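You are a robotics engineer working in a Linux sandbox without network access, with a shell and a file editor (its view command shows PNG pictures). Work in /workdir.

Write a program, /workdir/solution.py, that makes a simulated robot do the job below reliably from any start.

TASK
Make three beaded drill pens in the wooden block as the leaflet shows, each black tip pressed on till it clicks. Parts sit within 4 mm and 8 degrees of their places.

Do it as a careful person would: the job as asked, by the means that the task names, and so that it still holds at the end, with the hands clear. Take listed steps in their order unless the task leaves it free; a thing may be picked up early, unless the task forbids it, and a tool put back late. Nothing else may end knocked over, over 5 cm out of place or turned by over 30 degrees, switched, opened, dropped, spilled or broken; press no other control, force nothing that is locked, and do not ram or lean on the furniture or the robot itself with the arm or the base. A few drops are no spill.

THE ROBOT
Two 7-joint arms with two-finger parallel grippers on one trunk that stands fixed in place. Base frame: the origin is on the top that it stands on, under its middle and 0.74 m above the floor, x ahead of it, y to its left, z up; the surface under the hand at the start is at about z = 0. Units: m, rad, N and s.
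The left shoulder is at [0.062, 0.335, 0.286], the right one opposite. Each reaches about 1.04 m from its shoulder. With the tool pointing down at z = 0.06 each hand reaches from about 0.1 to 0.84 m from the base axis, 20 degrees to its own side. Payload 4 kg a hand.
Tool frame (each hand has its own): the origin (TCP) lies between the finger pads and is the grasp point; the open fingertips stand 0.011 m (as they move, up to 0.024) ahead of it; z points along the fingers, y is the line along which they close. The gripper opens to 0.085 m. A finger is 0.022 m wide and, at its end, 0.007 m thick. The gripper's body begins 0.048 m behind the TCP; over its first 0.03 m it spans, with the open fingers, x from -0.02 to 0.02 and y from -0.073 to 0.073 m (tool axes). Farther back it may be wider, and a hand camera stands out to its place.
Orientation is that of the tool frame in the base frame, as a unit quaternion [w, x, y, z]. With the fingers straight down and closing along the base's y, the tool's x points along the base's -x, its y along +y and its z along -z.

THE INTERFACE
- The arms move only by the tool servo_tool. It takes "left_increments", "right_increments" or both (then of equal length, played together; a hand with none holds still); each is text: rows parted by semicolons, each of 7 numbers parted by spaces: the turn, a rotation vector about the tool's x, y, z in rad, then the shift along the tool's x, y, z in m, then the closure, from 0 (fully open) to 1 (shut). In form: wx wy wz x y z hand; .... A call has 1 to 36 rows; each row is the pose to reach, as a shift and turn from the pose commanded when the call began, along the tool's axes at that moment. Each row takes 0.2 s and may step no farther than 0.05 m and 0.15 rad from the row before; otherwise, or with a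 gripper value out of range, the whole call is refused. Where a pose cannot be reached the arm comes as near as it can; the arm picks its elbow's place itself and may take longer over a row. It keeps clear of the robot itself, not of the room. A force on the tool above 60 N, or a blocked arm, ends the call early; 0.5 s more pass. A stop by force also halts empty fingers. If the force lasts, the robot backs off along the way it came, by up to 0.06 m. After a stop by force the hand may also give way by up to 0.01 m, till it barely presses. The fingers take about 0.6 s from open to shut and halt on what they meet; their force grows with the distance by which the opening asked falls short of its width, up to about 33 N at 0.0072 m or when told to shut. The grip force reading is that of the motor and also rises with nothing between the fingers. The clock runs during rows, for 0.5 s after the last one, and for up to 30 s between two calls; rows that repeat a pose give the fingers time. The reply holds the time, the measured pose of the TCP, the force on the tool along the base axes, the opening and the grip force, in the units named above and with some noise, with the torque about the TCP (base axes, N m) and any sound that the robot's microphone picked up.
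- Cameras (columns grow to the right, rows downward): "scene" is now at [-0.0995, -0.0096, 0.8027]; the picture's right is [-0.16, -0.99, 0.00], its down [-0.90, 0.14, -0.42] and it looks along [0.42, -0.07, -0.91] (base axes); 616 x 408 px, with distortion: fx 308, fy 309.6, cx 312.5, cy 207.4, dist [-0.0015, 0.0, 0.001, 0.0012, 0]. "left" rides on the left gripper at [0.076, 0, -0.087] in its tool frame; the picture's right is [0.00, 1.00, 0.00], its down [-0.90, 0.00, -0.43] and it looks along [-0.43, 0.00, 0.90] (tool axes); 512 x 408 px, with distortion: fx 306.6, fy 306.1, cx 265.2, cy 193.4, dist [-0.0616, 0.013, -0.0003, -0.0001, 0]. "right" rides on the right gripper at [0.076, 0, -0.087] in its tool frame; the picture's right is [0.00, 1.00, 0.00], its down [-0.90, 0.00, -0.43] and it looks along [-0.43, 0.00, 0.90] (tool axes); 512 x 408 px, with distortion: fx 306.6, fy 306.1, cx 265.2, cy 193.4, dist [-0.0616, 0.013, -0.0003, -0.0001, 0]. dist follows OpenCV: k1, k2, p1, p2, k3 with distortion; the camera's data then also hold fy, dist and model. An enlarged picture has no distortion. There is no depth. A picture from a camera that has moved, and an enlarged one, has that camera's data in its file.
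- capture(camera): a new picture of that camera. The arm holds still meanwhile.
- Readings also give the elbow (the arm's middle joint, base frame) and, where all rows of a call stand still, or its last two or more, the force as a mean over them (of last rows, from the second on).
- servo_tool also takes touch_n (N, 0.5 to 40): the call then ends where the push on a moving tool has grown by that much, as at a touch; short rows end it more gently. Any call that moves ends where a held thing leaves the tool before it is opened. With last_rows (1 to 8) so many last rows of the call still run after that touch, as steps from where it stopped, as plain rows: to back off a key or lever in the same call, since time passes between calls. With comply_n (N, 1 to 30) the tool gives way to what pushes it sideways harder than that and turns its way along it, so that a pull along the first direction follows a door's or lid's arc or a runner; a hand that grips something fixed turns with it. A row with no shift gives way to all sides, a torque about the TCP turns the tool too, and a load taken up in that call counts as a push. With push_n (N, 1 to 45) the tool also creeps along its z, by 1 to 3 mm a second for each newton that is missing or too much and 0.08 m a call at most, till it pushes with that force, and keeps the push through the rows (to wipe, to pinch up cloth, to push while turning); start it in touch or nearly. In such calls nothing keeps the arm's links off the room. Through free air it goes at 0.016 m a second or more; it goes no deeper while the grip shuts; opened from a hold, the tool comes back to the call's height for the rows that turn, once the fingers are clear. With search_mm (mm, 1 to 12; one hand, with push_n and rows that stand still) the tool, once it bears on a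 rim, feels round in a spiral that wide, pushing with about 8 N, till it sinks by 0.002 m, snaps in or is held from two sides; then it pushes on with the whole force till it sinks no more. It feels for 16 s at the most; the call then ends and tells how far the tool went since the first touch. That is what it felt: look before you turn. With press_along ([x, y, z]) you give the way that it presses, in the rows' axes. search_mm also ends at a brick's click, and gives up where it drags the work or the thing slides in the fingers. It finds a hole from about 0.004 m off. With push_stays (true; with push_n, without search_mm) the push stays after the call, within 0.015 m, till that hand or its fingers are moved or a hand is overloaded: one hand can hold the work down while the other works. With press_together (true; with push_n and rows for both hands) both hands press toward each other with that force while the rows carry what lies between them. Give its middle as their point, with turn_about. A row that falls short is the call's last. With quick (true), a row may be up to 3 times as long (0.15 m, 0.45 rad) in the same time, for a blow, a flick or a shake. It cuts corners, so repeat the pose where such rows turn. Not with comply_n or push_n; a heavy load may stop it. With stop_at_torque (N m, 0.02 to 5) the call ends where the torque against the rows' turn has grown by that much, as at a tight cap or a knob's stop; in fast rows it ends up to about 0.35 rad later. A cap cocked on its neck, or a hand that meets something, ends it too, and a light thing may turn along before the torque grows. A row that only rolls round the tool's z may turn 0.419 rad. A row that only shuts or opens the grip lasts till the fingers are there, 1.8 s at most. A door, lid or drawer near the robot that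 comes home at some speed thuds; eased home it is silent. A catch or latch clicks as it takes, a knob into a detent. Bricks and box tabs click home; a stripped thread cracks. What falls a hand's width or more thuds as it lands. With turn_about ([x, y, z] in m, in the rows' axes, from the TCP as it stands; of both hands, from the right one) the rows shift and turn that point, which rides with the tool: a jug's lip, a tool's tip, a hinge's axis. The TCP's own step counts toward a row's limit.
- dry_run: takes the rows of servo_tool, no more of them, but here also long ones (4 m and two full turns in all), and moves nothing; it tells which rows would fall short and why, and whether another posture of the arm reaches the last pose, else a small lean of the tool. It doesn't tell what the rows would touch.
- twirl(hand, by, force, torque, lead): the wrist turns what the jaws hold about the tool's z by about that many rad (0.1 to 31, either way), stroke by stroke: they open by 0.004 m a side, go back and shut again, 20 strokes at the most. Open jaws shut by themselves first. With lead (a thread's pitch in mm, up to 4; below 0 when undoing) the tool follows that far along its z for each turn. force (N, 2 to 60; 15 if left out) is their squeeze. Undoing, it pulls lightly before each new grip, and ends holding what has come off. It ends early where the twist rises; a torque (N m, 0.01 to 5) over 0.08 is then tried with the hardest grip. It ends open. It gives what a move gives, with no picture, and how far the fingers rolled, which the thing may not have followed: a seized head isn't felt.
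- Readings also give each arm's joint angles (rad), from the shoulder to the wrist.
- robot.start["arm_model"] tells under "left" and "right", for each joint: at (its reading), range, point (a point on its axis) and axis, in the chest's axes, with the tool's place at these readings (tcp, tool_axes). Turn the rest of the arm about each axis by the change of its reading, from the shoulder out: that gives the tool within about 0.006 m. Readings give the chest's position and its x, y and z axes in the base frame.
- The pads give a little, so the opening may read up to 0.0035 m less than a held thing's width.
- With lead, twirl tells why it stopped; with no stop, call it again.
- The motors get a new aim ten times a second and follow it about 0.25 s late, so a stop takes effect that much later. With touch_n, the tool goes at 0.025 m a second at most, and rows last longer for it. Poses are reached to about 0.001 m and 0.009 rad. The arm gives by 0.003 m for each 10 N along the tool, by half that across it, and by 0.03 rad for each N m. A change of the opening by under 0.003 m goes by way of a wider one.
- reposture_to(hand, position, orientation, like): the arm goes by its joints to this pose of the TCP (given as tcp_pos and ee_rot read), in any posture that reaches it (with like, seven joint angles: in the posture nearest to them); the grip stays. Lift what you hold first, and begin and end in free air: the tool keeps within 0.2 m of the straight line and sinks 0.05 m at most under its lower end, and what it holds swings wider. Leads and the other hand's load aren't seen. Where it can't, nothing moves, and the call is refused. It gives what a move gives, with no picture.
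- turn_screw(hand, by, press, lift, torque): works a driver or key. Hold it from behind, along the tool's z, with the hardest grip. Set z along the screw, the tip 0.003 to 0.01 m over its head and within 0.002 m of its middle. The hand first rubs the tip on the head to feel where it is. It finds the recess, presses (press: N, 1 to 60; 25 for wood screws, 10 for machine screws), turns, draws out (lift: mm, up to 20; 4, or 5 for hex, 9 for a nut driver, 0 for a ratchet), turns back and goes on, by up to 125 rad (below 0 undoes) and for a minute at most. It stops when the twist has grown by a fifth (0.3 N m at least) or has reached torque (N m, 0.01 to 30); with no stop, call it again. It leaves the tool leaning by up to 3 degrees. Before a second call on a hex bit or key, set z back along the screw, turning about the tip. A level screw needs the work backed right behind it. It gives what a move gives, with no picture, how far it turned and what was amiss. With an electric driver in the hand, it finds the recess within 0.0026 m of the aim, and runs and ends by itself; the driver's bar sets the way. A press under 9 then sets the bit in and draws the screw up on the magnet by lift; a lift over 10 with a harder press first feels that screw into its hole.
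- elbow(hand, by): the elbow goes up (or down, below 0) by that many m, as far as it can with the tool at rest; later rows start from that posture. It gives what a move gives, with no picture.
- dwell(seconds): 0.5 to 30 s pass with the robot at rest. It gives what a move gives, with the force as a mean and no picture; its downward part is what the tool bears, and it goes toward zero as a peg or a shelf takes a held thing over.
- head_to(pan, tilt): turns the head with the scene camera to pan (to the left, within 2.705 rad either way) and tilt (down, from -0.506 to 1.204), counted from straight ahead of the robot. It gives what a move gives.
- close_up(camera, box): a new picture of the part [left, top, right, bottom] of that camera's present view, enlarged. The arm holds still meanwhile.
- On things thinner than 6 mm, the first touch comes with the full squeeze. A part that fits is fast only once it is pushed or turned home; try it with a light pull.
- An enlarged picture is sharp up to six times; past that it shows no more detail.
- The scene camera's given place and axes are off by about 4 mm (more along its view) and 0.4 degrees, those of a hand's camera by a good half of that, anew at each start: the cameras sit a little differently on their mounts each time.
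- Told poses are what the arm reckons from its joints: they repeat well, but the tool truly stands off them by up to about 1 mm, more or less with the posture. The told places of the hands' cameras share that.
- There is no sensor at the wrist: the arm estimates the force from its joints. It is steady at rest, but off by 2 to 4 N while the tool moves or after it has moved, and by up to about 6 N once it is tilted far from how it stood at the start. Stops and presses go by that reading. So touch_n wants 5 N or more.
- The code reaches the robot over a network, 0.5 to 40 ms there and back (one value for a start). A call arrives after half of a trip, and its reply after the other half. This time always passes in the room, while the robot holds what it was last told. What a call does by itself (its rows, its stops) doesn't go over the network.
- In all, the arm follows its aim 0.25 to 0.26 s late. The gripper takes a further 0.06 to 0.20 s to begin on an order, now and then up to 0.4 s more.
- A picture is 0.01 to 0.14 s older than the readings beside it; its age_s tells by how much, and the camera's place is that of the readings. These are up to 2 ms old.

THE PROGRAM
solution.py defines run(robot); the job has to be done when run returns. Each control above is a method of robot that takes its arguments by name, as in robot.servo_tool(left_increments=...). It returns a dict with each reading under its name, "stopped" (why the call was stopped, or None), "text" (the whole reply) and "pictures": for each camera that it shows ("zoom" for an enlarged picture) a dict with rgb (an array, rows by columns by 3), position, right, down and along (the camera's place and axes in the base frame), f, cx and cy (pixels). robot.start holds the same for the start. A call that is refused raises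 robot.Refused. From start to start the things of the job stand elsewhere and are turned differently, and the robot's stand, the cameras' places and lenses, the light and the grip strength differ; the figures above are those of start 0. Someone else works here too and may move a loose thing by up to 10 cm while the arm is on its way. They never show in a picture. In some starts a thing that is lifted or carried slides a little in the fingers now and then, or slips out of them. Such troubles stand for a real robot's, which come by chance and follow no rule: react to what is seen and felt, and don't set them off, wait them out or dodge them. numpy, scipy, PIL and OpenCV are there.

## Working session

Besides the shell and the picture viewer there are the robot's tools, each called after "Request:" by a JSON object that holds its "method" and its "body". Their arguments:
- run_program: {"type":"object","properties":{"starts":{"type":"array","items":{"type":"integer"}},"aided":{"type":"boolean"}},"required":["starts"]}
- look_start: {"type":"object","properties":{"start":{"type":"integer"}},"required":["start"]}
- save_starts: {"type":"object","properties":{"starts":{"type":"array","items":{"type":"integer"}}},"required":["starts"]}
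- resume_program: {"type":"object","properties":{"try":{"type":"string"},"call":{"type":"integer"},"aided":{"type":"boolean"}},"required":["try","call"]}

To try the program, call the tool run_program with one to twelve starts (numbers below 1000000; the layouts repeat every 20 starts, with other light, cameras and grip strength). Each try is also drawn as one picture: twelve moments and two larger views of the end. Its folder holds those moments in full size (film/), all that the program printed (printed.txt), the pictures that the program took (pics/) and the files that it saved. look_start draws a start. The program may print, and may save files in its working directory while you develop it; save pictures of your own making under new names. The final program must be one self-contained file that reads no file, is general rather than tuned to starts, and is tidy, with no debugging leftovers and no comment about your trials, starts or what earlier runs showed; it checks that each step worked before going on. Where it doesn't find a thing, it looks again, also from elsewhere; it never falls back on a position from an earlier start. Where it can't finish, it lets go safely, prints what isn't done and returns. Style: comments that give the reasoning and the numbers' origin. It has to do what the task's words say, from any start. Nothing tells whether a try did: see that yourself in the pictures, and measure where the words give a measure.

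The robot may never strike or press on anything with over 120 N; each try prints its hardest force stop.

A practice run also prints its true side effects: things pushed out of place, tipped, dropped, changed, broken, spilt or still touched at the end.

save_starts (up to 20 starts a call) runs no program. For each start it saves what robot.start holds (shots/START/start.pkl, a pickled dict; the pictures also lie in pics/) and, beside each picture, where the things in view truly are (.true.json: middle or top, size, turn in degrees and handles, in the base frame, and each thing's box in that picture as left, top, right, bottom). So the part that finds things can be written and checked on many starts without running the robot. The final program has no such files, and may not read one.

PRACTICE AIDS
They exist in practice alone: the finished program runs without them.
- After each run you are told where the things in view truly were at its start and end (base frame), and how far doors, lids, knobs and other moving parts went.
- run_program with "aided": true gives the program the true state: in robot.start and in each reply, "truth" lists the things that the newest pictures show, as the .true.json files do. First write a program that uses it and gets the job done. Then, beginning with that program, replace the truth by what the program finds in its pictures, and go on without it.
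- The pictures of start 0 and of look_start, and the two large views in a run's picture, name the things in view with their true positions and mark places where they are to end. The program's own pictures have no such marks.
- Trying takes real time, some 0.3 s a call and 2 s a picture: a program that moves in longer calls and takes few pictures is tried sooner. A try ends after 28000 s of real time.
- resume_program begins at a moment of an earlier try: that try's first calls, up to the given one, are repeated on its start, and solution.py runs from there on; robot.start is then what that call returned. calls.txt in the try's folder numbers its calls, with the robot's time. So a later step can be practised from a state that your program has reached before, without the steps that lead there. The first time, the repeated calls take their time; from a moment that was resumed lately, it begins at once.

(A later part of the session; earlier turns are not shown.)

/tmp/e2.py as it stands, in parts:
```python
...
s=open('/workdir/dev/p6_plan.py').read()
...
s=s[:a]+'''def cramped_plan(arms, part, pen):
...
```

```bash
cd /workdir; cat > dev/ends.py <<'E'
import sys,glob
from PIL import Image, ImageDraw
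rs=sorted(glob.glob('runs/%s_start*'%sys.argv[1]))
cols=4
W,H=480,400
rows=(len(rs)+cols-1)//cols
M=Image.new('RGB',(W*cols,H*rows))
N=Image.new('RGB',(640*3,320*((len(rs)+2)//3)))
for i,r in enumerate(rs):
    z=sorted(glob.glob(r+'/pics/*zoom*.png'),key=lambda f:int(f.split('/')[-1].split('_')[0]))[-1]
    im=Image.open(z).convert('RGB'); s=min(W/im.width,H/im.height); im=im.resize((int(im.width*s),int(im.height*s)),Image.LANCZOS)
    ImageDraw.Draw(im).text((3,3),r[-3:],fill=(255,0,0))
    M.paste(im,((i%cols)*W,(i//cols)*H))
    f=sorted(glob.glob(r+'/film/*'))[-1]
    im=Image.open(f).convert('RGB').crop((160,110,480,270)).resize((640,320),Image.LANCZOS)
    ImageDraw.Draw(im).text((3,3),r[-3:],fill=(255,0,0))
    N.paste(im,((i%3)*640,(i//3)*320))
M.save('/tmp/zoom_%s.png'%sys.argv[1]); N.save('/tmp/end_%s.png'%sys.argv[1])
E
python dev/ends.py 044; tail -n 5 runs/044_start*/printed.txt
```

```text
==> runs/044_start144/printed.txt <==

==> runs/044_start145/printed.txt <==
Pen 1, red bead: the fingers shut on 8 mm, not on the part.
Pen 1, yellow bead: the left arm didn't arrive: stopped in row 9 (left hand): the held thing left the tool; the commanded pose is now the measured one.

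==> runs/044_start146/printed.txt <==

==> runs/044_start147/printed.txt <==

==> runs/044_start148/printed.txt <==
Pen 3, purple bead: the left arm didn't arrive: stopped (left hand): the held thing left the tool; the commanded pose is now the measured one.

==> runs/044_start149/printed.txt <==

==> runs/044_start150/printed.txt <==
Pen 3, lilac grip: the left arm didn't arrive: stopped in row 1 (left hand): the held thing left the tool; the commanded pose is now the measured one.

==> runs/044_start151/printed.txt <==

==> runs/044_start159/printed.txt <==

==> runs/044_start162/printed.txt <==
Pen 3, lilac grip: the right arm didn't arrive: stopped in row 8 (right hand): the held thing left the tool; the commanded pose is now the measured one.
```

View /tmp/end_044.png

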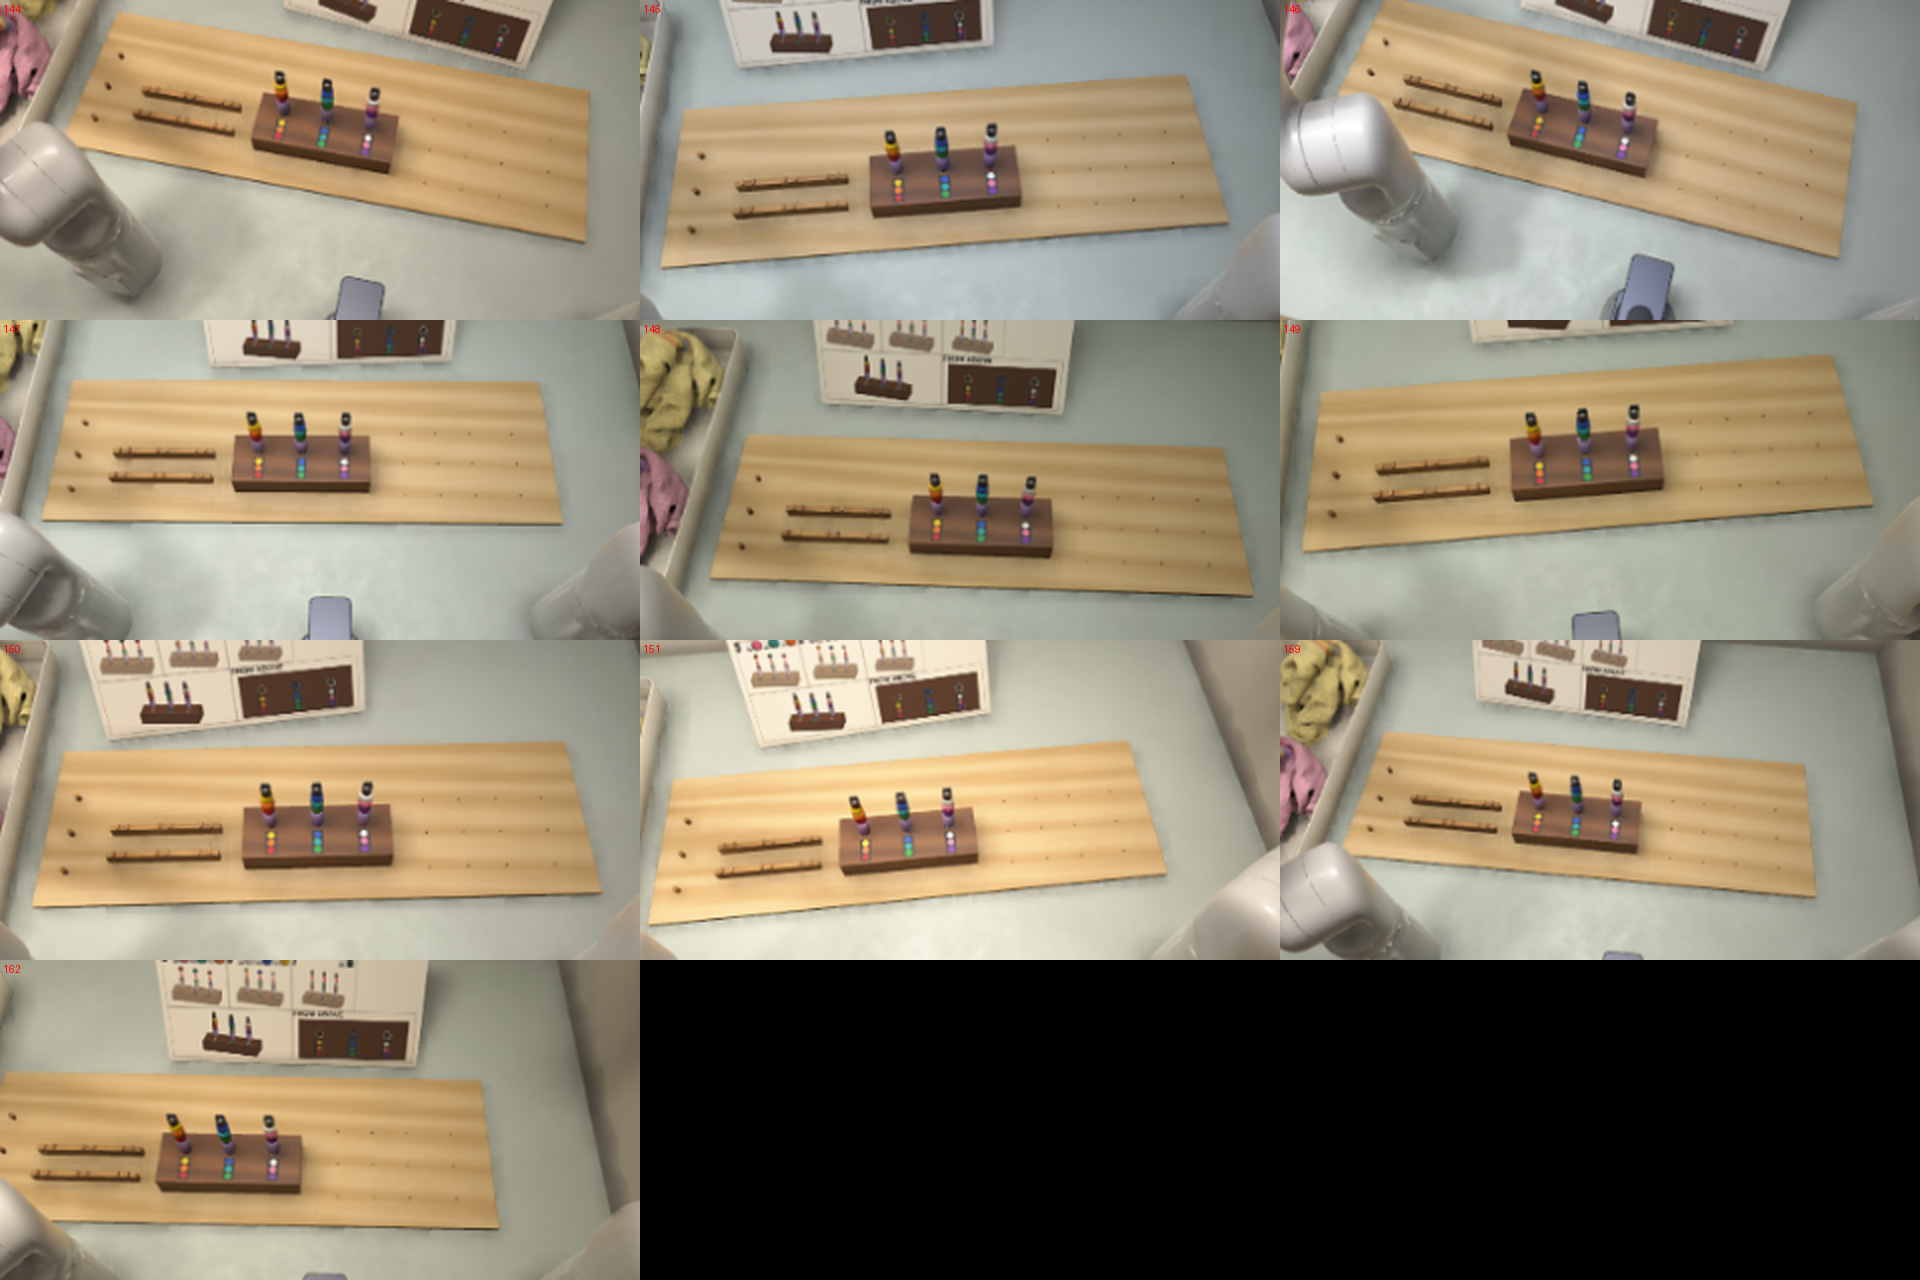

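View /tmp/zoom_044.png

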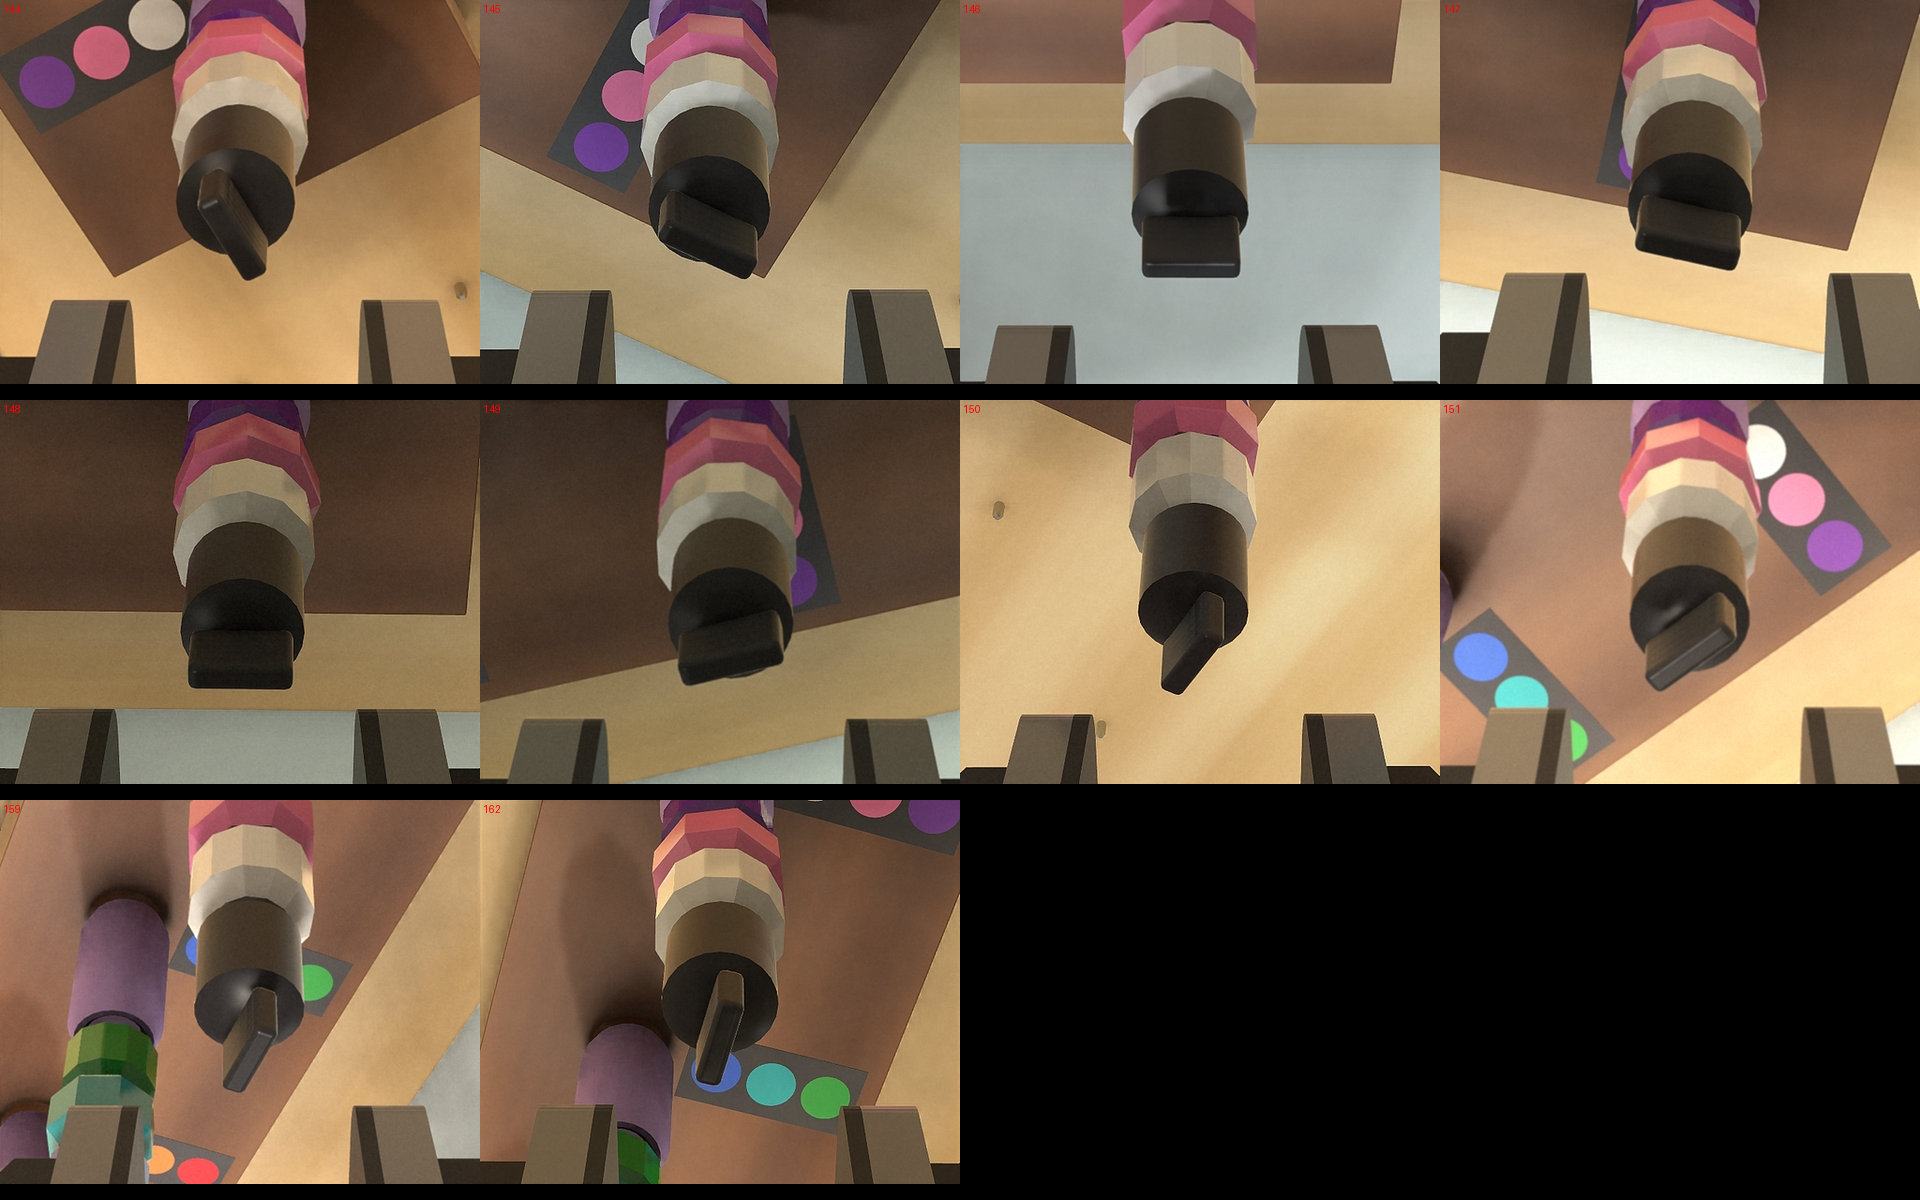

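```bash
cd /workdir; head -c 1200 runs/044_start144/calls.txt; echo; for r in runs/044_start*; do echo $r clicks $(grep -c -i click $r/calls.txt) blocked $(grep -c -i -E "blocked" $r/calls.txt) thud $(grep -c -i thud $r/calls.txt) left $(grep -c "left the tool" $r/calls.txt); done; grep -n -i "click" solution.py; cmp solution.py runs/044_start144/solution.py && echo same
```

```text
1 2.8 s dry_run
2 3.5 s servo_tool
3 6.0 s reposture_to
4 8.4 s reposture_to
5 10.9 s reposture_to
6 13.3 s reposture_to
7 14.1 s servo_tool
8 14.1 s dry_run
9 19.2 s servo_tool
10 19.2 s capture
11 20.2 s close_up
12 20.2 s close_up
13 20.7 s close_up
14 20.8 s close_up
15 21.5 s dry_run
16 24.6 s servo_tool
17 25.3 s servo_tool
18 26.1 s servo_tool
19 26.8 s servo_tool
20 26.8 s capture
21 27.6 s dry_run
22 30.9 s servo_tool
23 30.9 s capture
24 30.9 s close_up
25 30.9 s close_up
26 31.0 s close_up
27 31.0 s close_up
28 31.0 s close_up
29 31.1 s close_up
30 31.1 s close_up
31 31.1 s close_up
32 31.2 s close_up
33 61.2 s dry_run
34 66.1 s servo_tool
35 67.5 s servo_tool
36 68.3 s servo_tool
37 69.0 s servo_tool
38 69.0 s close_up
39 70.4 s servo_tool
40 72.9 s servo_tool
41 73.6 s servo_tool
42 74.4 s servo_tool
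43 75.1 s servo_tool
44 76.0 s servo_tool
45 77.3 s servo_tool
46 78.8 s servo_tool
47 81.4 s reposture_to
48 83.9 s reposture_to
49 86.4 s reposture_to
50 87.3 s servo_tool
51 88.0 s servo_tool
52 88.7 s servo_tool
53 89.5 s servo_tool
54 89.5 s dry_run
55 92.6 s servo_tool
56 93.3 s servo_tool
57 94.0 s servo_tool
58 94.8 s servo_tool
59 94.8 s close_up
60 95.0 s capture
runs/044_start144 clicks 0 blocked 0 thud 0 left 0
runs/044_start145 clicks 0 blocked 0 thud 0 left 0
runs/044_start146 clicks 0 blocked 0 thud 0 left 0
runs/044_start147 clicks 0 blocked 0 thud 0 left 0
runs/044_start148 clicks 0 blocked 0 thud 0 left 0
runs/044_start149 clicks 0 blocked 0 thud 0 left 0
runs/044_start150 clicks 0 blocked 0 thud 0 left 0
runs/044_start151 clicks 0 blocked 0 thud 0 left 0
runs/044_start159 clicks 0 blocked 0 thud 0 left 0
runs/044_start162 clicks 0 blocked 0 thud 0 left 0
844:        self.clicks = 0
851:        self.clicks += any(word in str(reply.get("heard")) for word in ("snap", "click"))
1946:PRESS_LIMIT = 26    # N; a tip clicks at about 10
2094:    def press(self, clicks):
2095:        """Push straight down till the tip clicks; tell whether it did. That takes about 10 N over the last
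2101:            if arms.clicks > clicks or sunk > 0.010 or arms.force(hand)[2] > PRESS_LIMIT:
2104:        if arms.clicks == clicks:
2106:        return arms.clicks > clicks
2111:        arms, hand, scout, clicks = self.arms, self.hand, self.scout, self.arms.clicks
2127:                if self.press(clicks):
2131:            # A tip that got as low as its seat without a click has gone down beside the rod.
2140:    def correct(self, part, seat, pen, clicks):
2152:                self.press(clicks)
2159:        arms, part, clicks, pen = self.arms, self.arms.load, self.arms.clicks, self.bench.pens[goal.pen]
2169:            if rise < 0.0025 and yaw < 0.09 and (part.shape is not TIP or arms.clicks > clicks):
2171:            camera = not last and self.correct(part, seat, goal.pen, clicks)
same
```

Request:
{"method": "run_program", "body": {"starts": [152,153,154,155,156,157,158,160,161,163]}}

```text
start 152: the program ran to its end; ended at 867 s after 696 calls; force stops 0; side effects: none; picture: runs/045_start152/film.png
truly, at the start (base frame, m): silver pen barrel middle [0.286, 0.425, 0.034], turned 90.0 degrees; lilac pen grip middle [0.294, 0.455, 0.026], turned -94.0 degrees; red bead middle [0.127, 0.175, 0.008], turned 116.0 degrees; orange bead middle [0.168, 0.29, 0.007], turned 33.0 degrees; yellow bead middle [0.186, -0.1, 0.008], turned 119.0 degrees; silver pen barrel middle [0.286, 0.365, 0.034], turned 90.0 degrees; lilac pen grip middle [0.402, 0.529, 0.026], turned -11.0 degrees; green bead middle [0.423, 0.084, 0.017], turned 119.0 degrees; teal bead middle [0.2, -0.023, 0.009], turned -97.0 degrees; blue bead middle [0.391, 0.049, 0.017], turned 9.0 degrees; silver pen barrel middle [0.286, 0.305, 0.034], turned 90.0 degrees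; lilac pen grip middle [0.459, 0.562, 0.014], turned -17.0 degrees; purple bead middle [0.371, -0.231, 0.017], turned -114.0 degrees; pink bead middle [0.427, -0.081, 0.016], turned -145.0 degrees; white bead middle [0.163, 0.233, 0.008], turned 165.0 degrees; black placer tip middle [0.317, -0.024, 0.021], turned -80.0 degrees
truly, at the end (base frame, m): silver pen barrel middle [0.315, 0.08, 0.078], turned 51.0 degrees; lilac pen grip middle [0.315, 0.21, 0.069], turned -78.0 degrees; yellow bead middle [0.315, 0.21, 0.123], turned 118.0 degrees; silver pen barrel middle [0.315, 0.145, 0.078], turned 51.0 degrees; lilac pen grip middle [0.315, 0.145, 0.069], turned -13.0 degrees; green bead middle [0.314, 0.145, 0.095], turned 119.0 degrees; blue bead middle [0.315, 0.145, 0.123], turned 0.0 degrees; silver pen barrel middle [0.315, 0.21, 0.078], turned 34.0 degrees; lilac pen grip middle [0.315, 0.08, 0.069], turned 155.0 degrees; purple bead middle [0.315, 0.079, 0.095], turned -90.0 degrees; pink bead middle [0.315, 0.079, 0.108], turned -135.0 degrees; white bead middle [0.315, 0.08, 0.122], turned 150.0 degrees; black placer tip middle [0.315, 0.145, 0.142], turned -90.0 degrees; black placer tip middle [0.315, 0.08, 0.142], turned -89.0 degrees; black placer tip middle [0.315, 0.21, 0.143], turned 89.0 degrees; pink t-shirt middle [0.314, 0.685, 0.036], its own corners (two of the hem, then the upper outer ends) [[0.307, 0.749, 0.005], [0.294, 0.717, 0.006], [0.332, 0.607, 0.005], [0.282, 0.763, 0.006]], the middle of its top edge [0.346, 0.745, 0.037], 20% lying open
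Pen 2, teal bead: the fingers shut on 9 mm, not on the part.

start 153: the program ran to its end; ended at 875 s after 713 calls; force stops 0; side effects: none; picture: runs/045_start153/film.png
truly, at the start (base frame, m): silver pen barrel middle [0.286, 0.375, 0.034], turned 90.0 degrees; red bead middle [0.485, 0.032, 0.008], turned 23.0 degrees; orange bead middle [0.253, -0.203, 0.016], turned 54.0 degrees; yellow bead middle [0.38, -0.119, 0.017], turned -43.0 degrees; silver pen barrel middle [0.286, 0.315, 0.034], turned 90.0 degrees; lilac pen grip middle [0.421, 0.513, 0.017], turned 121.0 degrees; green bead middle [0.424, -0.293, 0.017], turned 120.0 degrees; teal bead middle [0.447, -0.099, 0.016], turned -79.0 degrees; blue bead middle [0.175, 0.052, 0.008], turned -50.0 degrees; silver pen barrel middle [0.286, 0.255, 0.034], turned 90.0 degrees; lilac pen grip middle [0.236, 0.169, 0.026], turned 160.0 degrees; purple bead middle [0.182, -0.35, 0.008], turned 96.0 degrees; pink bead middle [0.224, 0.128, 0.016], turned -157.0 degrees; white bead middle [0.139, 0.063, 0.008], turned 106.0 degrees; black placer tip middle [0.162, -0.032, 0.012], turned 71.0 degrees; black placer tip middle [0.416, -0.041, 0.021], turned 52.0 degrees
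truly, at the end (base frame, m): lilac pen grip middle [0.315, 0.03, 0.069], turned -50.0 degrees; orange bead middle [0.315, 0.16, 0.109], turned 135.0 degrees; yellow bead middle [0.315, 0.16, 0.123], turned 4.0 degrees; silver pen barrel middle [0.315, 0.095, 0.078], turned 65.0 degrees; lilac pen grip middle [0.316, 0.095, 0.069], turned 128.0 degrees; green bead middle [0.316, 0.095, 0.095], turned 116.0 degrees; teal bead middle [0.316, 0.095, 0.109], turned -90.0 degrees; lilac pen grip middle [0.315, 0.16, 0.069], turned 160.0 degrees; purple bead middle [0.316, 0.029, 0.095], turned 92.0 degrees; pink bead middle [0.315, 0.03, 0.109], turned -180.0 degrees; white bead middle [0.316, 0.03, 0.123], turned 91.0 degrees; black placer tip middle [0.315, 0.095, 0.142], turned 90.0 degrees; black placer tip middle [0.315, 0.16, 0.143], turned 90.0 degrees; black placer tip middle [0.315, 0.03, 0.143], turned -91.0 degrees; pink t-shirt middle [0.314, 0.635, 0.036], its own corners (two of the hem, then the upper outer ends) [[0.307, 0.699, 0.005], [0.294, 0.667, 0.006], [0.332, 0.557, 0.005], [0.282, 0.713, 0.006]], the middle of its top edge [0.346, 0.695, 0.037], 20% lying open; white washing basket middle [0.415, 0.641, 0.03], turned -90.0 degrees

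start 154: the program ran to its end; ended at 782 s after 626 calls; force stops 0; side effects: none; picture: runs/045_start154/film.png
truly, at the start (base frame, m): silver pen barrel middle [0.286, 0.375, 0.034], turned 90.0 degrees; lilac pen grip middle [0.406, 0.307, 0.026], turned -116.0 degrees; red bead middle [0.461, -0.18, 0.017], turned -145.0 degrees; orange bead middle [0.408, 0.096, 0.016], turned -127.0 degrees; yellow bead middle [0.201, -0.139, 0.008], turned -117.0 degrees; silver pen barrel middle [0.286, 0.315, 0.034], turned 90.0 degrees; lilac pen grip middle [0.351, 0.488, 0.026], turned -56.0 degrees; green bead middle [0.469, -0.016, 0.017], turned 31.0 degrees; teal bead middle [0.235, 0.094, 0.016], turned -118.0 degrees; blue bead middle [0.422, -0.293, 0.017], turned -107.0 degrees; silver pen barrel middle [0.286, 0.255, 0.034], turned 90.0 degrees; lilac pen grip middle [0.369, 0.139, 0.026], turned 144.0 degrees; purple bead middle [0.37, 0.075, 0.017], turned 115.0 degrees; pink bead middle [0.322, -0.378, 0.007], turned -119.0 degrees; white bead middle [0.323, -0.193, 0.017], turned -138.0 degrees; black placer tip middle [0.431, -0.047, 0.021], turned 177.0 degrees
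truly, at the end (base frame, m): silver pen barrel middle [0.315, 0.03, 0.078], turned 53.0 degrees; lilac pen grip middle [0.316, 0.16, 0.069], turned -105.0 degrees; red bead middle [0.315, 0.16, 0.095], turned -176.0 degrees; orange bead middle [0.315, 0.16, 0.109], turned -134.0 degrees; yellow bead middle [0.315, 0.16, 0.123], turned -62.0 degrees; silver pen barrel middle [0.315, 0.095, 0.078], turned 52.0 degrees; lilac pen grip middle [0.315, 0.096, 0.069], turned -50.0 degrees; green bead middle [0.315, 0.095, 0.095], turned 60.0 degrees; teal bead middle [0.315, 0.095, 0.109], turned -135.0 degrees; blue bead middle [0.315, 0.095, 0.123], turned -90.0 degrees; silver pen barrel middle [0.315, 0.16, 0.078], turned 35.0 degrees; lilac pen grip middle [0.315, 0.03, 0.069], turned 114.0 degrees; purple bead middle [0.316, 0.03, 0.095], turned 125.0 degrees; pink bead middle [0.315, 0.03, 0.109], turned -135.0 degrees; white bead middle [0.316, 0.03, 0.123], turned -151.0 degrees; black placer tip middle [0.315, 0.095, 0.142], turned -90.0 degrees

start 155: the program ran to its end; ended at 918 s after 717 calls; force stops 0; side effects: none; picture: runs/045_start155/film.png
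truly, at the start (base frame, m): silver pen barrel middle [0.237, 0.424, 0.034], turned 90.0 degrees; lilac pen grip middle [0.402, 0.495, 0.026], turned 20.0 degrees; red bead middle [0.211, -0.245, 0.017], turned -142.0 degrees; orange bead middle [0.274, -0.036, 0.016], turned -43.0 degrees; yellow bead middle [0.327, 0.181, 0.017], turned 136.0 degrees; silver pen barrel middle [0.237, 0.364, 0.034], turned 90.0 degrees; teal bead middle [0.378, -0.304, 0.007], turned -51.0 degrees; blue bead middle [0.32, -0.174, 0.017], turned 36.0 degrees; silver pen barrel middle [0.237, 0.304, 0.034], turned 90.0 degrees; lilac pen grip middle [0.419, 0.29, 0.026], turned 73.0 degrees; purple bead middle [0.331, -0.307, 0.008], turned 99.0 degrees; pink bead middle [0.131, 0.268, 0.007], turned -179.0 degrees; white bead middle [0.351, 0.047, 0.017], turned -139.0 degrees; black placer tip middle [0.396, -0.09, 0.021], turned 106.0 degrees; black placer tip middle [0.158, -0.228, 0.012], turned 156.0 degrees; beaded pen leaflet middle [0.575, 0.124, 0.133], turned -85.0 degrees
truly, at the end (base frame, m): lilac pen grip middle [0.265, 0.209, 0.069], turned -84.0 degrees; silver pen barrel middle [0.265, 0.145, 0.078], turned 69.0 degrees; lilac pen grip middle [0.265, 0.08, 0.069], turned 91.0 degrees; green bead middle [0.265, 0.145, 0.095], turned 2.0 degrees; lilac pen grip middle [0.265, 0.145, 0.069], turned 67.0 degrees; purple bead middle [0.265, 0.08, 0.095], turned 88.0 degrees; pink bead middle [0.265, 0.08, 0.109], turned 179.0 degrees; white bead middle [0.265, 0.08, 0.123], turned -148.0 degrees; black placer tip middle [0.265, 0.145, 0.142], turned -93.0 degrees; black placer tip middle [0.265, 0.21, 0.142], turned 90.0 degrees; black placer tip middle [0.265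, 0.08, 0.143], turned 90.0 degrees; pink t-shirt middle [0.264, 0.685, 0.036], its own corners (two of the hem, then the upper outer ends) [[0.257, 0.749, 0.005], [0.244, 0.717, 0.006], [0.283, 0.607, 0.005], [0.232, 0.763, 0.006]], the middle of its top edge [0.296, 0.744, 0.037], 20% lying open; white washing basket middle [0.365, 0.69, 0.03], turned -90.0 degrees; yellow t-shirt middle [0.508, 0.685, 0.036], its own corners (two of the hem, then the upper outer ends) [[0.501, 0.749, 0.005], [0.488, 0.717, 0.006], [0.527, 0.607, 0.005], [0.476, 0.763, 0.006]], the middle of its top edge [0.54, 0.744, 0.037], 20% lying open

start 156: the program ran to its end; ended at 794 s after 668 calls; force stops 0; side effects: none; picture: runs/045_start156/film.png
truly, at the start (base frame, m): silver pen barrel middle [0.286, 0.275, 0.034], turned 90.0 degrees; lilac pen grip middle [0.396, 0.307, 0.026], turned 0.0 degrees; red bead middle [0.233, -0.098, 0.017], turned 120.0 degrees; orange bead middle [0.267, -0.364, 0.016], turned -90.0 degrees; yellow bead middle [0.435, -0.046, 0.017], turned 140.0 degrees; silver pen barrel middle [0.286, 0.215, 0.034], turned 90.0 degrees; lilac pen grip middle [0.072, 0.198, 0.017], turned -75.0 degrees; green bead middle [0.306, -0.416, 0.008], turned 112.0 degrees; teal bead middle [0.459, -0.18, 0.016], turned -60.0 degrees; silver pen barrel middle [0.286, 0.155, 0.034], turned 90.0 degrees; lilac pen grip middle [0.217, 0.077, 0.026], turned -15.0 degrees; purple bead middle [0.404, -0.084, 0.017], turned -24.0 degrees; pink bead middle [0.424, 0.068, 0.016], turned -26.0 degrees; white bead middle [0.207, -0.27, 0.008], turned 67.0 degrees; black placer tip middle [0.406, -0.354, 0.021], turned -66.0 degrees; black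 placer tip middle [0.396, -0.239, 0.021], turned 158.0 degrees
truly, at the end (base frame, m): silver pen barrel middle [0.315, -0.07, 0.078], turned 40.0 degrees; lilac pen grip middle [0.315, 0.061, 0.069], turned -45.0 degrees; red bead middle [0.316, 0.06, 0.095], turned 152.0 degrees; yellow bead middle [0.316, 0.06, 0.123], turned 149.0 degrees; silver pen barrel middle [0.315, -0.005, 0.078], turned 20.0 degrees; lilac pen grip middle [0.316, -0.07, 0.069], turned -102.0 degrees; green bead middle [0.315, -0.004, 0.095], turned 93.0 degrees; teal bead middle [0.315, -0.004, 0.109], turned -44.0 degrees; blue bead middle [0.315, -0.004, 0.123], turned 31.0 degrees; silver pen barrel middle [0.315, 0.06, 0.078], turned 37.0 degrees; lilac pen grip middle [0.315, -0.004, 0.069], turned -48.0 degrees; purple bead middle [0.316, -0.07, 0.095], turned -25.0 degrees; pink bead middle [0.316, -0.07, 0.109], turned 1.0 degrees; white bead middle [0.316, -0.07, 0.123], turned 91.0 degrees; black placer tip middle [0.315, 0.06, 0.143], turned -91.0 degrees; black placer tip middle [0.315, -0.07, 0.143], turned 91.0 degrees
Pen 3, pink bead: the left arm didn't arrive: stopped in row 3 (left hand): the held thing left the tool; the commanded pose is now the measured one.

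start 157: the program ran to its end; ended at 763 s after 608 calls; force stops 0; side effects: none; picture: runs/045_start157/film.png
truly, at the start (base frame, m): silver pen barrel middle [0.286, 0.275, 0.034], turned 90.0 degrees; lilac pen grip middle [0.396, 0.412, 0.014], turned -14.0 degrees; red bead middle [0.445, -0.271, 0.017], turned -45.0 degrees; orange bead middle [0.201, 0.058, 0.007], turned -3.0 degrees; yellow bead middle [0.36, -0.475, 0.008], turned 172.0 degrees; silver pen barrel middle [0.286, 0.215, 0.034], turned 90.0 degrees; lilac pen grip middle [0.069, 0.232, 0.017], turned -157.0 degrees; green bead middle [0.432, -0.351, 0.017], turned 2.0 degrees; teal bead middle [0.165, -0.301, 0.007], turned 66.0 degrees; blue bead middle [0.359, -0.433, 0.008], turned 5.0 degrees; silver pen barrel middle [0.286, 0.155, 0.034], turned 90.0 degrees; lilac pen grip middle [0.241, 0.326, 0.026], turned 125.0 degrees; purple bead middle [0.398, -0.216, 0.017], turned -43.0 degrees; pink bead middle [0.29, -0.42, 0.007], turned 0.0 degrees; white bead middle [0.34, -0.377, 0.017], turned 93.0 degrees; black placer tip middle [0.134, -0.237, 0.012], turned 101.0 degrees
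truly, at the end (base frame, m): silver pen barrel middle [0.315, -0.07, 0.078], turned 6.0 degrees; lilac pen grip middle [0.315, -0.07, 0.069], turned -118.0 degrees; red bead middle [0.315, 0.06, 0.095], turned 31.0 degrees; orange bead middle [0.315, 0.06, 0.109], turned -2.0 degrees; yellow bead middle [0.315, 0.06, 0.123], turned 179.0 degrees; silver pen barrel middle [0.315, -0.005, 0.078], turned 25.0 degrees; lilac pen grip middle [0.316, -0.005, 0.069], turned 175.0 degrees; green bead middle [0.316, -0.005, 0.095], turned 32.0 degrees; blue bead middle [0.315, -0.006, 0.123], turned 0.0 degrees; silver pen barrel middle [0.315, 0.06, 0.078], turned 36.0 degrees; lilac pen grip middle [0.315, 0.06, 0.069], turned 48.0 degrees; purple bead middle [0.315, -0.07, 0.095], turned -5.0 degrees; pink bead middle [0.315, -0.07, 0.109], turned 44.0 degrees; white bead middle [0.315, -0.07, 0.123], turned 89.0 degrees; black placer tip middle [0.315, -0.07, 0.143], turned 90.0 degrees; black placer tip middle [0.315, 0.06, 0.143], turned 91.0 degrees

start 158: the program ran to its end; ended at 889 s after 720 calls; force stops 0; side effects: none; picture: runs/045_start158/film.png
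truly, at the start (base frame, m): silver pen barrel middle [0.236, 0.375, 0.034], turned 90.0 degrees; lilac pen grip middle [0.329, 0.411, 0.026], turned -50.0 degrees; red bead middle [0.348, -0.281, 0.017], turned -22.0 degrees; orange bead middle [0.301, -0.138, 0.016], turned -42.0 degrees; yellow bead middle [0.252, -0.199, 0.017], turned 90.0 degrees; silver pen barrel middle [0.236, 0.315, 0.034], turned 90.0 degrees; lilac pen grip middle [0.151, 0.232, 0.017], turned 168.0 degrees; green bead middle [0.386, -0.148, 0.017], turned -118.0 degrees; teal bead middle [0.123, -0.056, 0.007], turned -128.0 degrees; blue bead middle [0.177, -0.319, 0.008], turned 87.0 degrees; silver pen barrel middle [0.236, 0.255, 0.034], turned 90.0 degrees; lilac pen grip middle [0.346, 0.349, 0.026], turned -167.0 degrees; purple bead middle [0.363, -0.026, 0.017], turned -178.0 degrees; pink bead middle [0.15, 0.139, 0.007], turned -119.0 degrees; white bead middle [0.245, -0.339, 0.008], turned 106.0 degrees; black placer tip middle [0.375, -0.379, 0.012], turned 176.0 degrees
truly, at the end (base frame, m): lilac pen grip middle [0.265, 0.095, 0.069], turned -1.0 degrees; orange bead middle [0.265, 0.16, 0.109], turned 0.0 degrees; yellow bead middle [0.265, 0.16, 0.123], turned 146.0 degrees; lilac pen grip middle [0.265, 0.03, 0.069], turned 136.0 degrees; blue bead middle [0.265, 0.095, 0.123], turned 63.0 degrees; lilac pen grip middle [0.265, 0.16, 0.069], turned -138.0 degrees; purple bead middle [0.265, 0.03, 0.095], turned -147.0 degrees; pink bead middle [0.265, 0.03, 0.109], turned -135.0 degrees; white bead middle [0.265, 0.03, 0.123], turned -180.0 degrees; black placer tip middle [0.265, 0.16, 0.143], turned -91.0 degrees; black placer tip middle [0.265, 0.095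, 0.143], turned -90.0 degrees; black placer tip middle [0.265, 0.03, 0.143], turned -91.0 degrees; pink t-shirt middle [0.264, 0.635, 0.036], its own corners (two of the hem, then the upper outer ends) [[0.257, 0.699, 0.005], [0.244, 0.667, 0.006], [0.282, 0.557, 0.005], [0.232, 0.713, 0.006]], the middle of its top edge [0.296, 0.695, 0.037], 20% lying open; white washing basket middle [0.365, 0.64, 0.03], turned -90.0 degrees; yellow t-shirt middle [0.508, 0.635, 0.036], its own corners (two of the hem, then the upper outer ends) [[0.501, 0.699, 0.005], [0.488, 0.667, 0.006], [0.526, 0.557, 0.005], [0.476, 0.713, 0.006]], the middle of its top edge [0.54, 0.695, 0.037], 20% lying open

start 160: the program ran to its end; ended at 738 s after 606 calls; force stops 0; side effects: none; picture: runs/045_start160/film.png
truly, at the start (base frame, m): silver pen barrel middle [0.286, 0.275, 0.034], turned 90.0 degrees; lilac pen grip middle [0.086, 0.166, 0.017], turned -54.0 degrees; red bead middle [0.453, -0.026, 0.017], turned -158.0 degrees; orange bead middle [0.401, -0.334, 0.016], turned 102.0 degrees; yellow bead middle [0.188, 0.011, 0.008], turned -10.0 degrees; silver pen barrel middle [0.286, 0.215, 0.034], turned 90.0 degrees; lilac pen grip middle [0.404, 0.202, 0.026], turned 116.0 degrees; green bead middle [0.374, -0.118, 0.017], turned -35.0 degrees; teal bead middle [0.234, -0.224, 0.016], turned 14.0 degrees; blue bead middle [0.452, -0.1, 0.017], turned -24.0 degrees; silver pen barrel middle [0.286, 0.155, 0.034], turned 90.0 degrees; lilac pen grip middle [0.421, 0.355, 0.026], turned 168.0 degrees; purple bead middle [0.143, -0.265, 0.008], turned -125.0 degrees; pink bead middle [0.402, 0.042, 0.016], turned -179.0 degrees; white bead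 middle [0.424, 0.076, 0.017], turned 164.0 degrees; black placer tip middle [0.379, -0.253, 0.021], turned -96.0 degrees
truly, at the end (base frame, m): silver pen barrel middle [0.315, -0.07, 0.078], turned 35.0 degrees; lilac pen grip middle [0.316, -0.07, 0.069], turned -81.0 degrees; red bead middle [0.314, 0.06, 0.095], turned -119.0 degrees; yellow bead middle [0.314, 0.06, 0.123], turned -4.0 degrees; silver pen barrel middle [0.315, -0.005, 0.078], turned 36.0 degrees; lilac pen grip middle [0.315, -0.005, 0.069], turned 54.0 degrees; green bead middle [0.315, -0.005, 0.095], turned -33.0 degrees; teal bead middle [0.315, -0.005, 0.109], turned 45.0 degrees; blue bead middle [0.315, -0.005, 0.122], turned 0.0 degrees; silver pen barrel middle [0.315, 0.06, 0.078], turned 21.0 degrees; lilac pen grip middle [0.314, 0.06, 0.069], turned 161.0 degrees; purple bead middle [0.315, -0.071, 0.095], turned -125.0 degrees; pink bead middle [0.315, -0.07, 0.109], turned -179.0 degrees; white bead middle [0.315, -0.07, 0.123], turned -179.0 degrees; black placer tip middle [0.315, -0.005, 0.142], turned -91.0 degrees; black placer tip middle [0.315, -0.07, 0.142], turned -90.0 degrees

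start 161: the program ran to its end; ended at 750 s after 612 calls; force stops 0; side effects: none; picture: runs/045_start161/film.png
truly, at the start (base frame, m): silver pen barrel middle [0.236, 0.225, 0.034], turned 90.0 degrees; lilac pen grip middle [0.324, 0.09, 0.026], turned 145.0 degrees; red bead middle [0.138, -0.203, 0.008], turned 95.0 degrees; orange bead middle [0.408, -0.122, 0.016], turned -56.0 degrees; yellow bead middle [0.348, -0.179, 0.017], turned -35.0 degrees; silver pen barrel middle [0.236, 0.165, 0.034], turned 90.0 degrees; lilac pen grip middle [0.396, 0.184, 0.026], turned -58.0 degrees; green bead middle [0.18, -0.013, 0.017], turned 8.0 degrees; teal bead middle [0.355, -0.005, 0.016], turned 23.0 degrees; blue bead middle [0.383, -0.339, 0.017], turned -7.0 degrees; silver pen barrel middle [0.236, 0.105, 0.034], turned 90.0 degrees; lilac pen grip middle [0.371, 0.363, 0.017], turned 164.0 degrees; purple bead middle [0.414, -0.216, 0.017], turned 63.0 degrees; pink bead middle [0.135, -0.245, 0.007], turned -2.0 degrees; white bead middle [0.183, -0.314, 0.017], turned 98.0 degrees; black placer tip middle [0.387, -0.374, 0.021], turned -70.0 degrees
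truly, at the end (base frame, m): silver pen barrel middle [0.265, -0.12, 0.078], turned 38.0 degrees; lilac pen grip middle [0.265, 0.01, 0.069], turned 159.0 degrees; yellow bead middle [0.265, 0.01, 0.123], turned -60.0 degrees; silver pen barrel middle [0.265, -0.055, 0.078], turned 38.0 degrees; lilac pen grip middle [0.265, -0.055, 0.069], turned -21.0 degrees; green bead middle [0.266, -0.055, 0.095], turned 28.0 degrees; teal bead middle [0.266, -0.055, 0.109], turned 1.0 degrees; blue bead middle [0.266, -0.055, 0.123], turned 30.0 degrees; silver pen barrel middle [0.265, 0.01, 0.078], turned 24.0 degrees; lilac pen grip middle [0.265, -0.119, 0.069], turned -87.0 degrees; purple bead middle [0.265, -0.119, 0.095], turned 86.0 degrees; pink bead middle [0.265, -0.119, 0.109], turned -1.0 degrees; white bead middle [0.265, -0.119, 0.123], turned 89.0 degrees; black placer tip middle [0.265, -0.12, 0.143], turned -91.0 degrees; black placer tip middle [0.265, -0.055, 0.143], turned -91.0 degrees; black placer tip middle [0.265, 0.01, 0.142], turned -91.0 degrees

start 163: the program ran to its end; ended at 1001 s after 739 calls; force stops 0; side effects: none; picture: runs/045_start163/film.png
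truly, at the start (base frame, m): silver pen barrel middle [0.286, 0.225, 0.034], turned 90.0 degrees; lilac pen grip middle [0.468, 0.362, 0.014], turned 131.0 degrees; red bead middle [0.467, -0.152, 0.017], turned 113.0 degrees; orange bead middle [0.46, 0.094, 0.016], turned -20.0 degrees; yellow bead middle [0.441, -0.087, 0.017], turned -157.0 degrees; silver pen barrel middle [0.286, 0.165, 0.034], turned 90.0 degrees; lilac pen grip middle [0.421, 0.054, 0.026], turned 133.0 degrees; green bead middle [0.234, -0.335, 0.017], turned 48.0 degrees; teal bead middle [0.186, -0.27, 0.007], turned -133.0 degrees; blue bead middle [0.474, -0.046, 0.017], turned 45.0 degrees; silver pen barrel middle [0.286, 0.105, 0.034], turned 90.0 degrees; lilac pen grip middle [0.463, 0.233, 0.026], turned 49.0 degrees; purple bead middle [0.203, -0.136, 0.008], turned 94.0 degrees; pink bead middle [0.354, -0.35, 0.016], turned 148.0 degrees; white bead middle [0.205, -0.201, 0.008], turned 62.0 degrees; black placer tip middle [0.437, -0.421, 0.021], turned 94.0 degrees
truly, at the end (base frame, m): silver pen barrel middle [0.315, -0.12, 0.078], turned 20.0 degrees; lilac pen grip middle [0.315, -0.12, 0.069], turned 82.0 degrees; red bead middle [0.315, 0.01, 0.095], turned 119.0 degrees; orange bead middle [0.315, 0.01, 0.109], turned -45.0 degrees; yellow bead middle [0.315, 0.01, 0.123], turned -176.0 degrees; silver pen barrel middle [0.315, -0.055, 0.078], turned 62.0 degrees; lilac pen grip middle [0.315, 0.01, 0.069], turned 147.0 degrees; teal bead middle [0.315, -0.055, 0.109], turned -135.0 degrees; blue bead middle [0.315, -0.055, 0.123], turned 31.0 degrees; silver pen barrel middle [0.315, 0.01, 0.078], turned 20.0 degrees; lilac pen grip middle [0.315, -0.055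, 0.069], turned -17.0 degrees; purple bead middle [0.315, -0.12, 0.095], turned 148.0 degrees; pink bead middle [0.315, -0.12, 0.109], turned -180.0 degrees; white bead middle [0.315, -0.12, 0.123], turned 90.0 degrees; black placer tip middle [0.315, 0.01, 0.142], turned 89.0 degrees; black placer tip middle [0.315, -0.055, 0.143], turned -90.0 degrees
```

```bash
cd /workdir; python dev/ends.py 045; cat runs/045_start*/printed.txt; sed -n 2085,2238p solution.py
```

```text
Pen 2, teal bead: the fingers shut on 9 mm, not on the part.
Pen 3, pink bead: the left arm didn't arrive: stopped in row 3 (left hand): the held thing left the tool; the commanded pose is now the measured one.
            if self.lower(spot, goal) < LET_FALL + goal.fall + 0.003 or last or not len(others):
                break
            arms.line(self.hand, shifted(arms.tool(self.hand), goal.rise * Z), 0.005)
            goal.spots = others
        self.release(width)
        part.frame = spot
        self.bench.loose.append(part)
        arms.rest(other(self.hand))

    def press(self, clicks):
        """Push straight down till the tip clicks; tell whether it did. That takes about 10 N over the last
        4 mm. The arm gives way sideways as it pushes, so each small step aims at the same line again."""
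        arms, hand = self.arms, self.hand
        start = arms.tool(hand)
        for _ in range(16):
            sunk = start[2, 3] - arms.tool(hand)[2, 3]
            if arms.clicks > clicks or sunk > 0.010 or arms.force(hand)[2] > PRESS_LIMIT:
                break
            arms.line(hand, shifted(start, -(sunk + 0.0015) * Z))
        if arms.clicks == clicks:
            arms.line(hand, shifted(arms.tool(hand), 0.0004 * max(arms.force(hand)[2], 0) * Z))     # ease off
        return arms.clicks > clicks

    def thread(self, goal, planned, camera):
        """Lower the held part onto the pen, and tell where its seat is as this camera sees it. If it stops
        on the rim, it is lifted and tried a little nearer or farther: that is what a picture tells worst."""
        arms, hand, scout, clicks = self.arms, self.hand, self.scout, self.arms.clicks
        for nudge in (0, 0.0012, -0.0012, 0.0024, -0.0024):
            move = scout.measure_pen(camera, goal.pen)
            if move is None and not nudge:
                raise Trouble("the pen isn't where it was")
            if move is None:        # the part has stuck and taken the pen up with it: straight down again
                self.lower(shifted(arms.load_frame(), -goal.rise * Z), goal)
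                break
            seat = shifted(planned, apply(move, [goal.mouth])[0] - goal.mouth)
            sight = unit((seat[:3, 3] - scout.eyes.lens(camera).position) * [1, 1, 0])
            short = self.lower(shifted(seat, nudge * sight), goal)
            # A grip's bore is 0.6 mm wider than the barrel, which is no more than the arm's own error.
            if goal.shape is GRIP and short > goal.entry - 0.003 and arms.grips(hand):
                short = self.feel_way(short)
            if goal.shape is TIP and arms.grips(hand):
                arms.set_opening(hand, 0)
                if self.press(clicks):
                    break
                scout.measure_hold(camera)
                short = arms.load_frame()[2, 3] - seat[2, 3]
            # A tip that got as low as its seat without a click has gone down beside the rod.
            if (0.0015 if goal.shape is TIP else -1) < short < goal.entry - 0.003 or not arms.grips(hand):
                break
            arms.line(hand, shifted(arms.tool(hand), (goal.rise - short) * Z), 0.005)
            scout.measure_hold(camera)
        else:
            raise Trouble(f"the {arms.load.name} doesn't go on")
        return seat

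    def correct(self, part, seat, pen, clicks):
        """Take hold again of a part on a pen, turn it and push it to its seat; tell which camera can see it
        then. It is never lifted: a tip that is halfway on would take the pen with it."""
        arms, goal = self.arms, Goal(part.shape, seat, pen)
        plan = first_plan(arms, part, [goal], hands=[self.hand], inertia=2)
        if plan:
            arms.bring(plan.hand, standoff(plan.pick), plan.opening)
            self.grasp(plan.pick, plan.width, plan.opening)
            home = seat @ np.linalg.inv(part.frame) @ plan.pick
            arms.line(plan.hand, shifted(home, max(plan.pick[2, 3] - home[2, 3], 0) * Z), touch_n=2 * TOUCH)
            arms.line(plan.hand, home, 0.0025, touch_n=TOUCH)
            if part.shape is TIP:
                self.press(clicks)
            self.release(plan.width)
        return plan and plan.hand

    def put_on_pen(self, goal, width):
        """Thread the part and look at it. If it hangs above its seat or is turned, that is put right. One that
        has slipped out above the pen is looked for there too: it may have fallen onto the rod."""
        arms, part, clicks, pen = self.arms, self.arms.load, self.arms.clicks, self.bench.pens[goal.pen]
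        planned, camera = self.aim(goal, width)
        seat = self.thread(goal, planned, camera) if arms.grips(self.hand) else planned
        self.release(width)
        for last in (False, False, False, True):
            there = self.scout.look_on_pen(camera, part, seat)
            pen[:] = [below for below in pen if below is not part] + [part] * bool(there)
            if not there:
                raise Trouble(f"the {part.name} isn't on its pen")
            rise, yaw = part.position[2] - seat[2, 3], gap(part.frame, seat)[1]
            if rise < 0.0025 and yaw < 0.09 and (part.shape is not TIP or arms.clicks > clicks):
                break
            camera = not last and self.correct(part, seat, goal.pen, clicks)
            if not camera:
                print(f"Not sure that the {part.name} on pen {goal.pen + 1} sits as it should.")
                break
        part.frame[:3, 3] = planned[:3, 3]
        arms.rest(other(self.hand))

    def let_go(self):
        """After trouble: set down what the hand still holds, if need be where it was, and draw it back open."""
        arms, hand, part = self.arms, self.hand, self.arms.load
        if part and arms.grips(hand):
            for spots in (standing_spots(self.bench, part) + lying_spots(self.bench, part), [part.frame]):
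                try:
                    return self.set_down(Goal(part.shape, spots), arms.opening(hand))
                except Trouble as trouble:
                    print(f"Then {trouble}.")
        if hand and not arms.rests(hand):
            self.release(0.01)

    def add(self, pen, colour):
        """Put a part of this colour on the pen."""
        for _ in range(TRIES):
            try:
                if self.troubled:
                    self.let_go()
                    self.scout.survey()
                    self.troubled = False
                part, plan = self.reach_for(colour, pen)
                self.pick_up(part, plan)
                if plan.goal.pen is not None:
                    return self.put_on_pen(plan.goal, plan.width)
                self.set_down(plan.goal, plan.width)
                if len(plan.lever):     # that may have nudged the board
                    self.scout.survey()
            except Hopeless:
                raise
            except Trouble as trouble:
                print(f"Pen {pen + 1}, {colour} {SHAPE_OF[colour].kind}: {trouble}.")
                self.troubled = True
                if isinstance(trouble, Missing) or colour in (part.colour for part in self.bench.pens[pen]):
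                    return

    def make_pens(self):
        """Follow the leaflet step by step. A pen that lacks a part gets none of those that go above it."""
        self.scout.get_bearings()
        for done, step in enumerate(STEPS):
            for pen, colour in enumerate(step):
                if len(self.bench.pens[pen]) == done:
                    self.add(pen, colour)

    def withdraw(self):
        if self.troubled:
            self.let_go()
        self.arms.rest_both()


def run(robot):
    job = Job(robot)
    for stage in (job.make_pens, job.withdraw):
        try:
            stage()
        except Trouble as trouble:
            print(f"Stopped: {trouble}.")
    for pen in range(3):
        lacking = [step[pen] for step in STEPS[len(job.bench.pens[pen]) if job.bench else 0:]]
        if lacking:
            print(f"Not done: pen {pen + 1} from the left lacks its",
                  ", ".join(f"{colour} {SHAPE_OF[colour].kind}" for colour in lacking))
```

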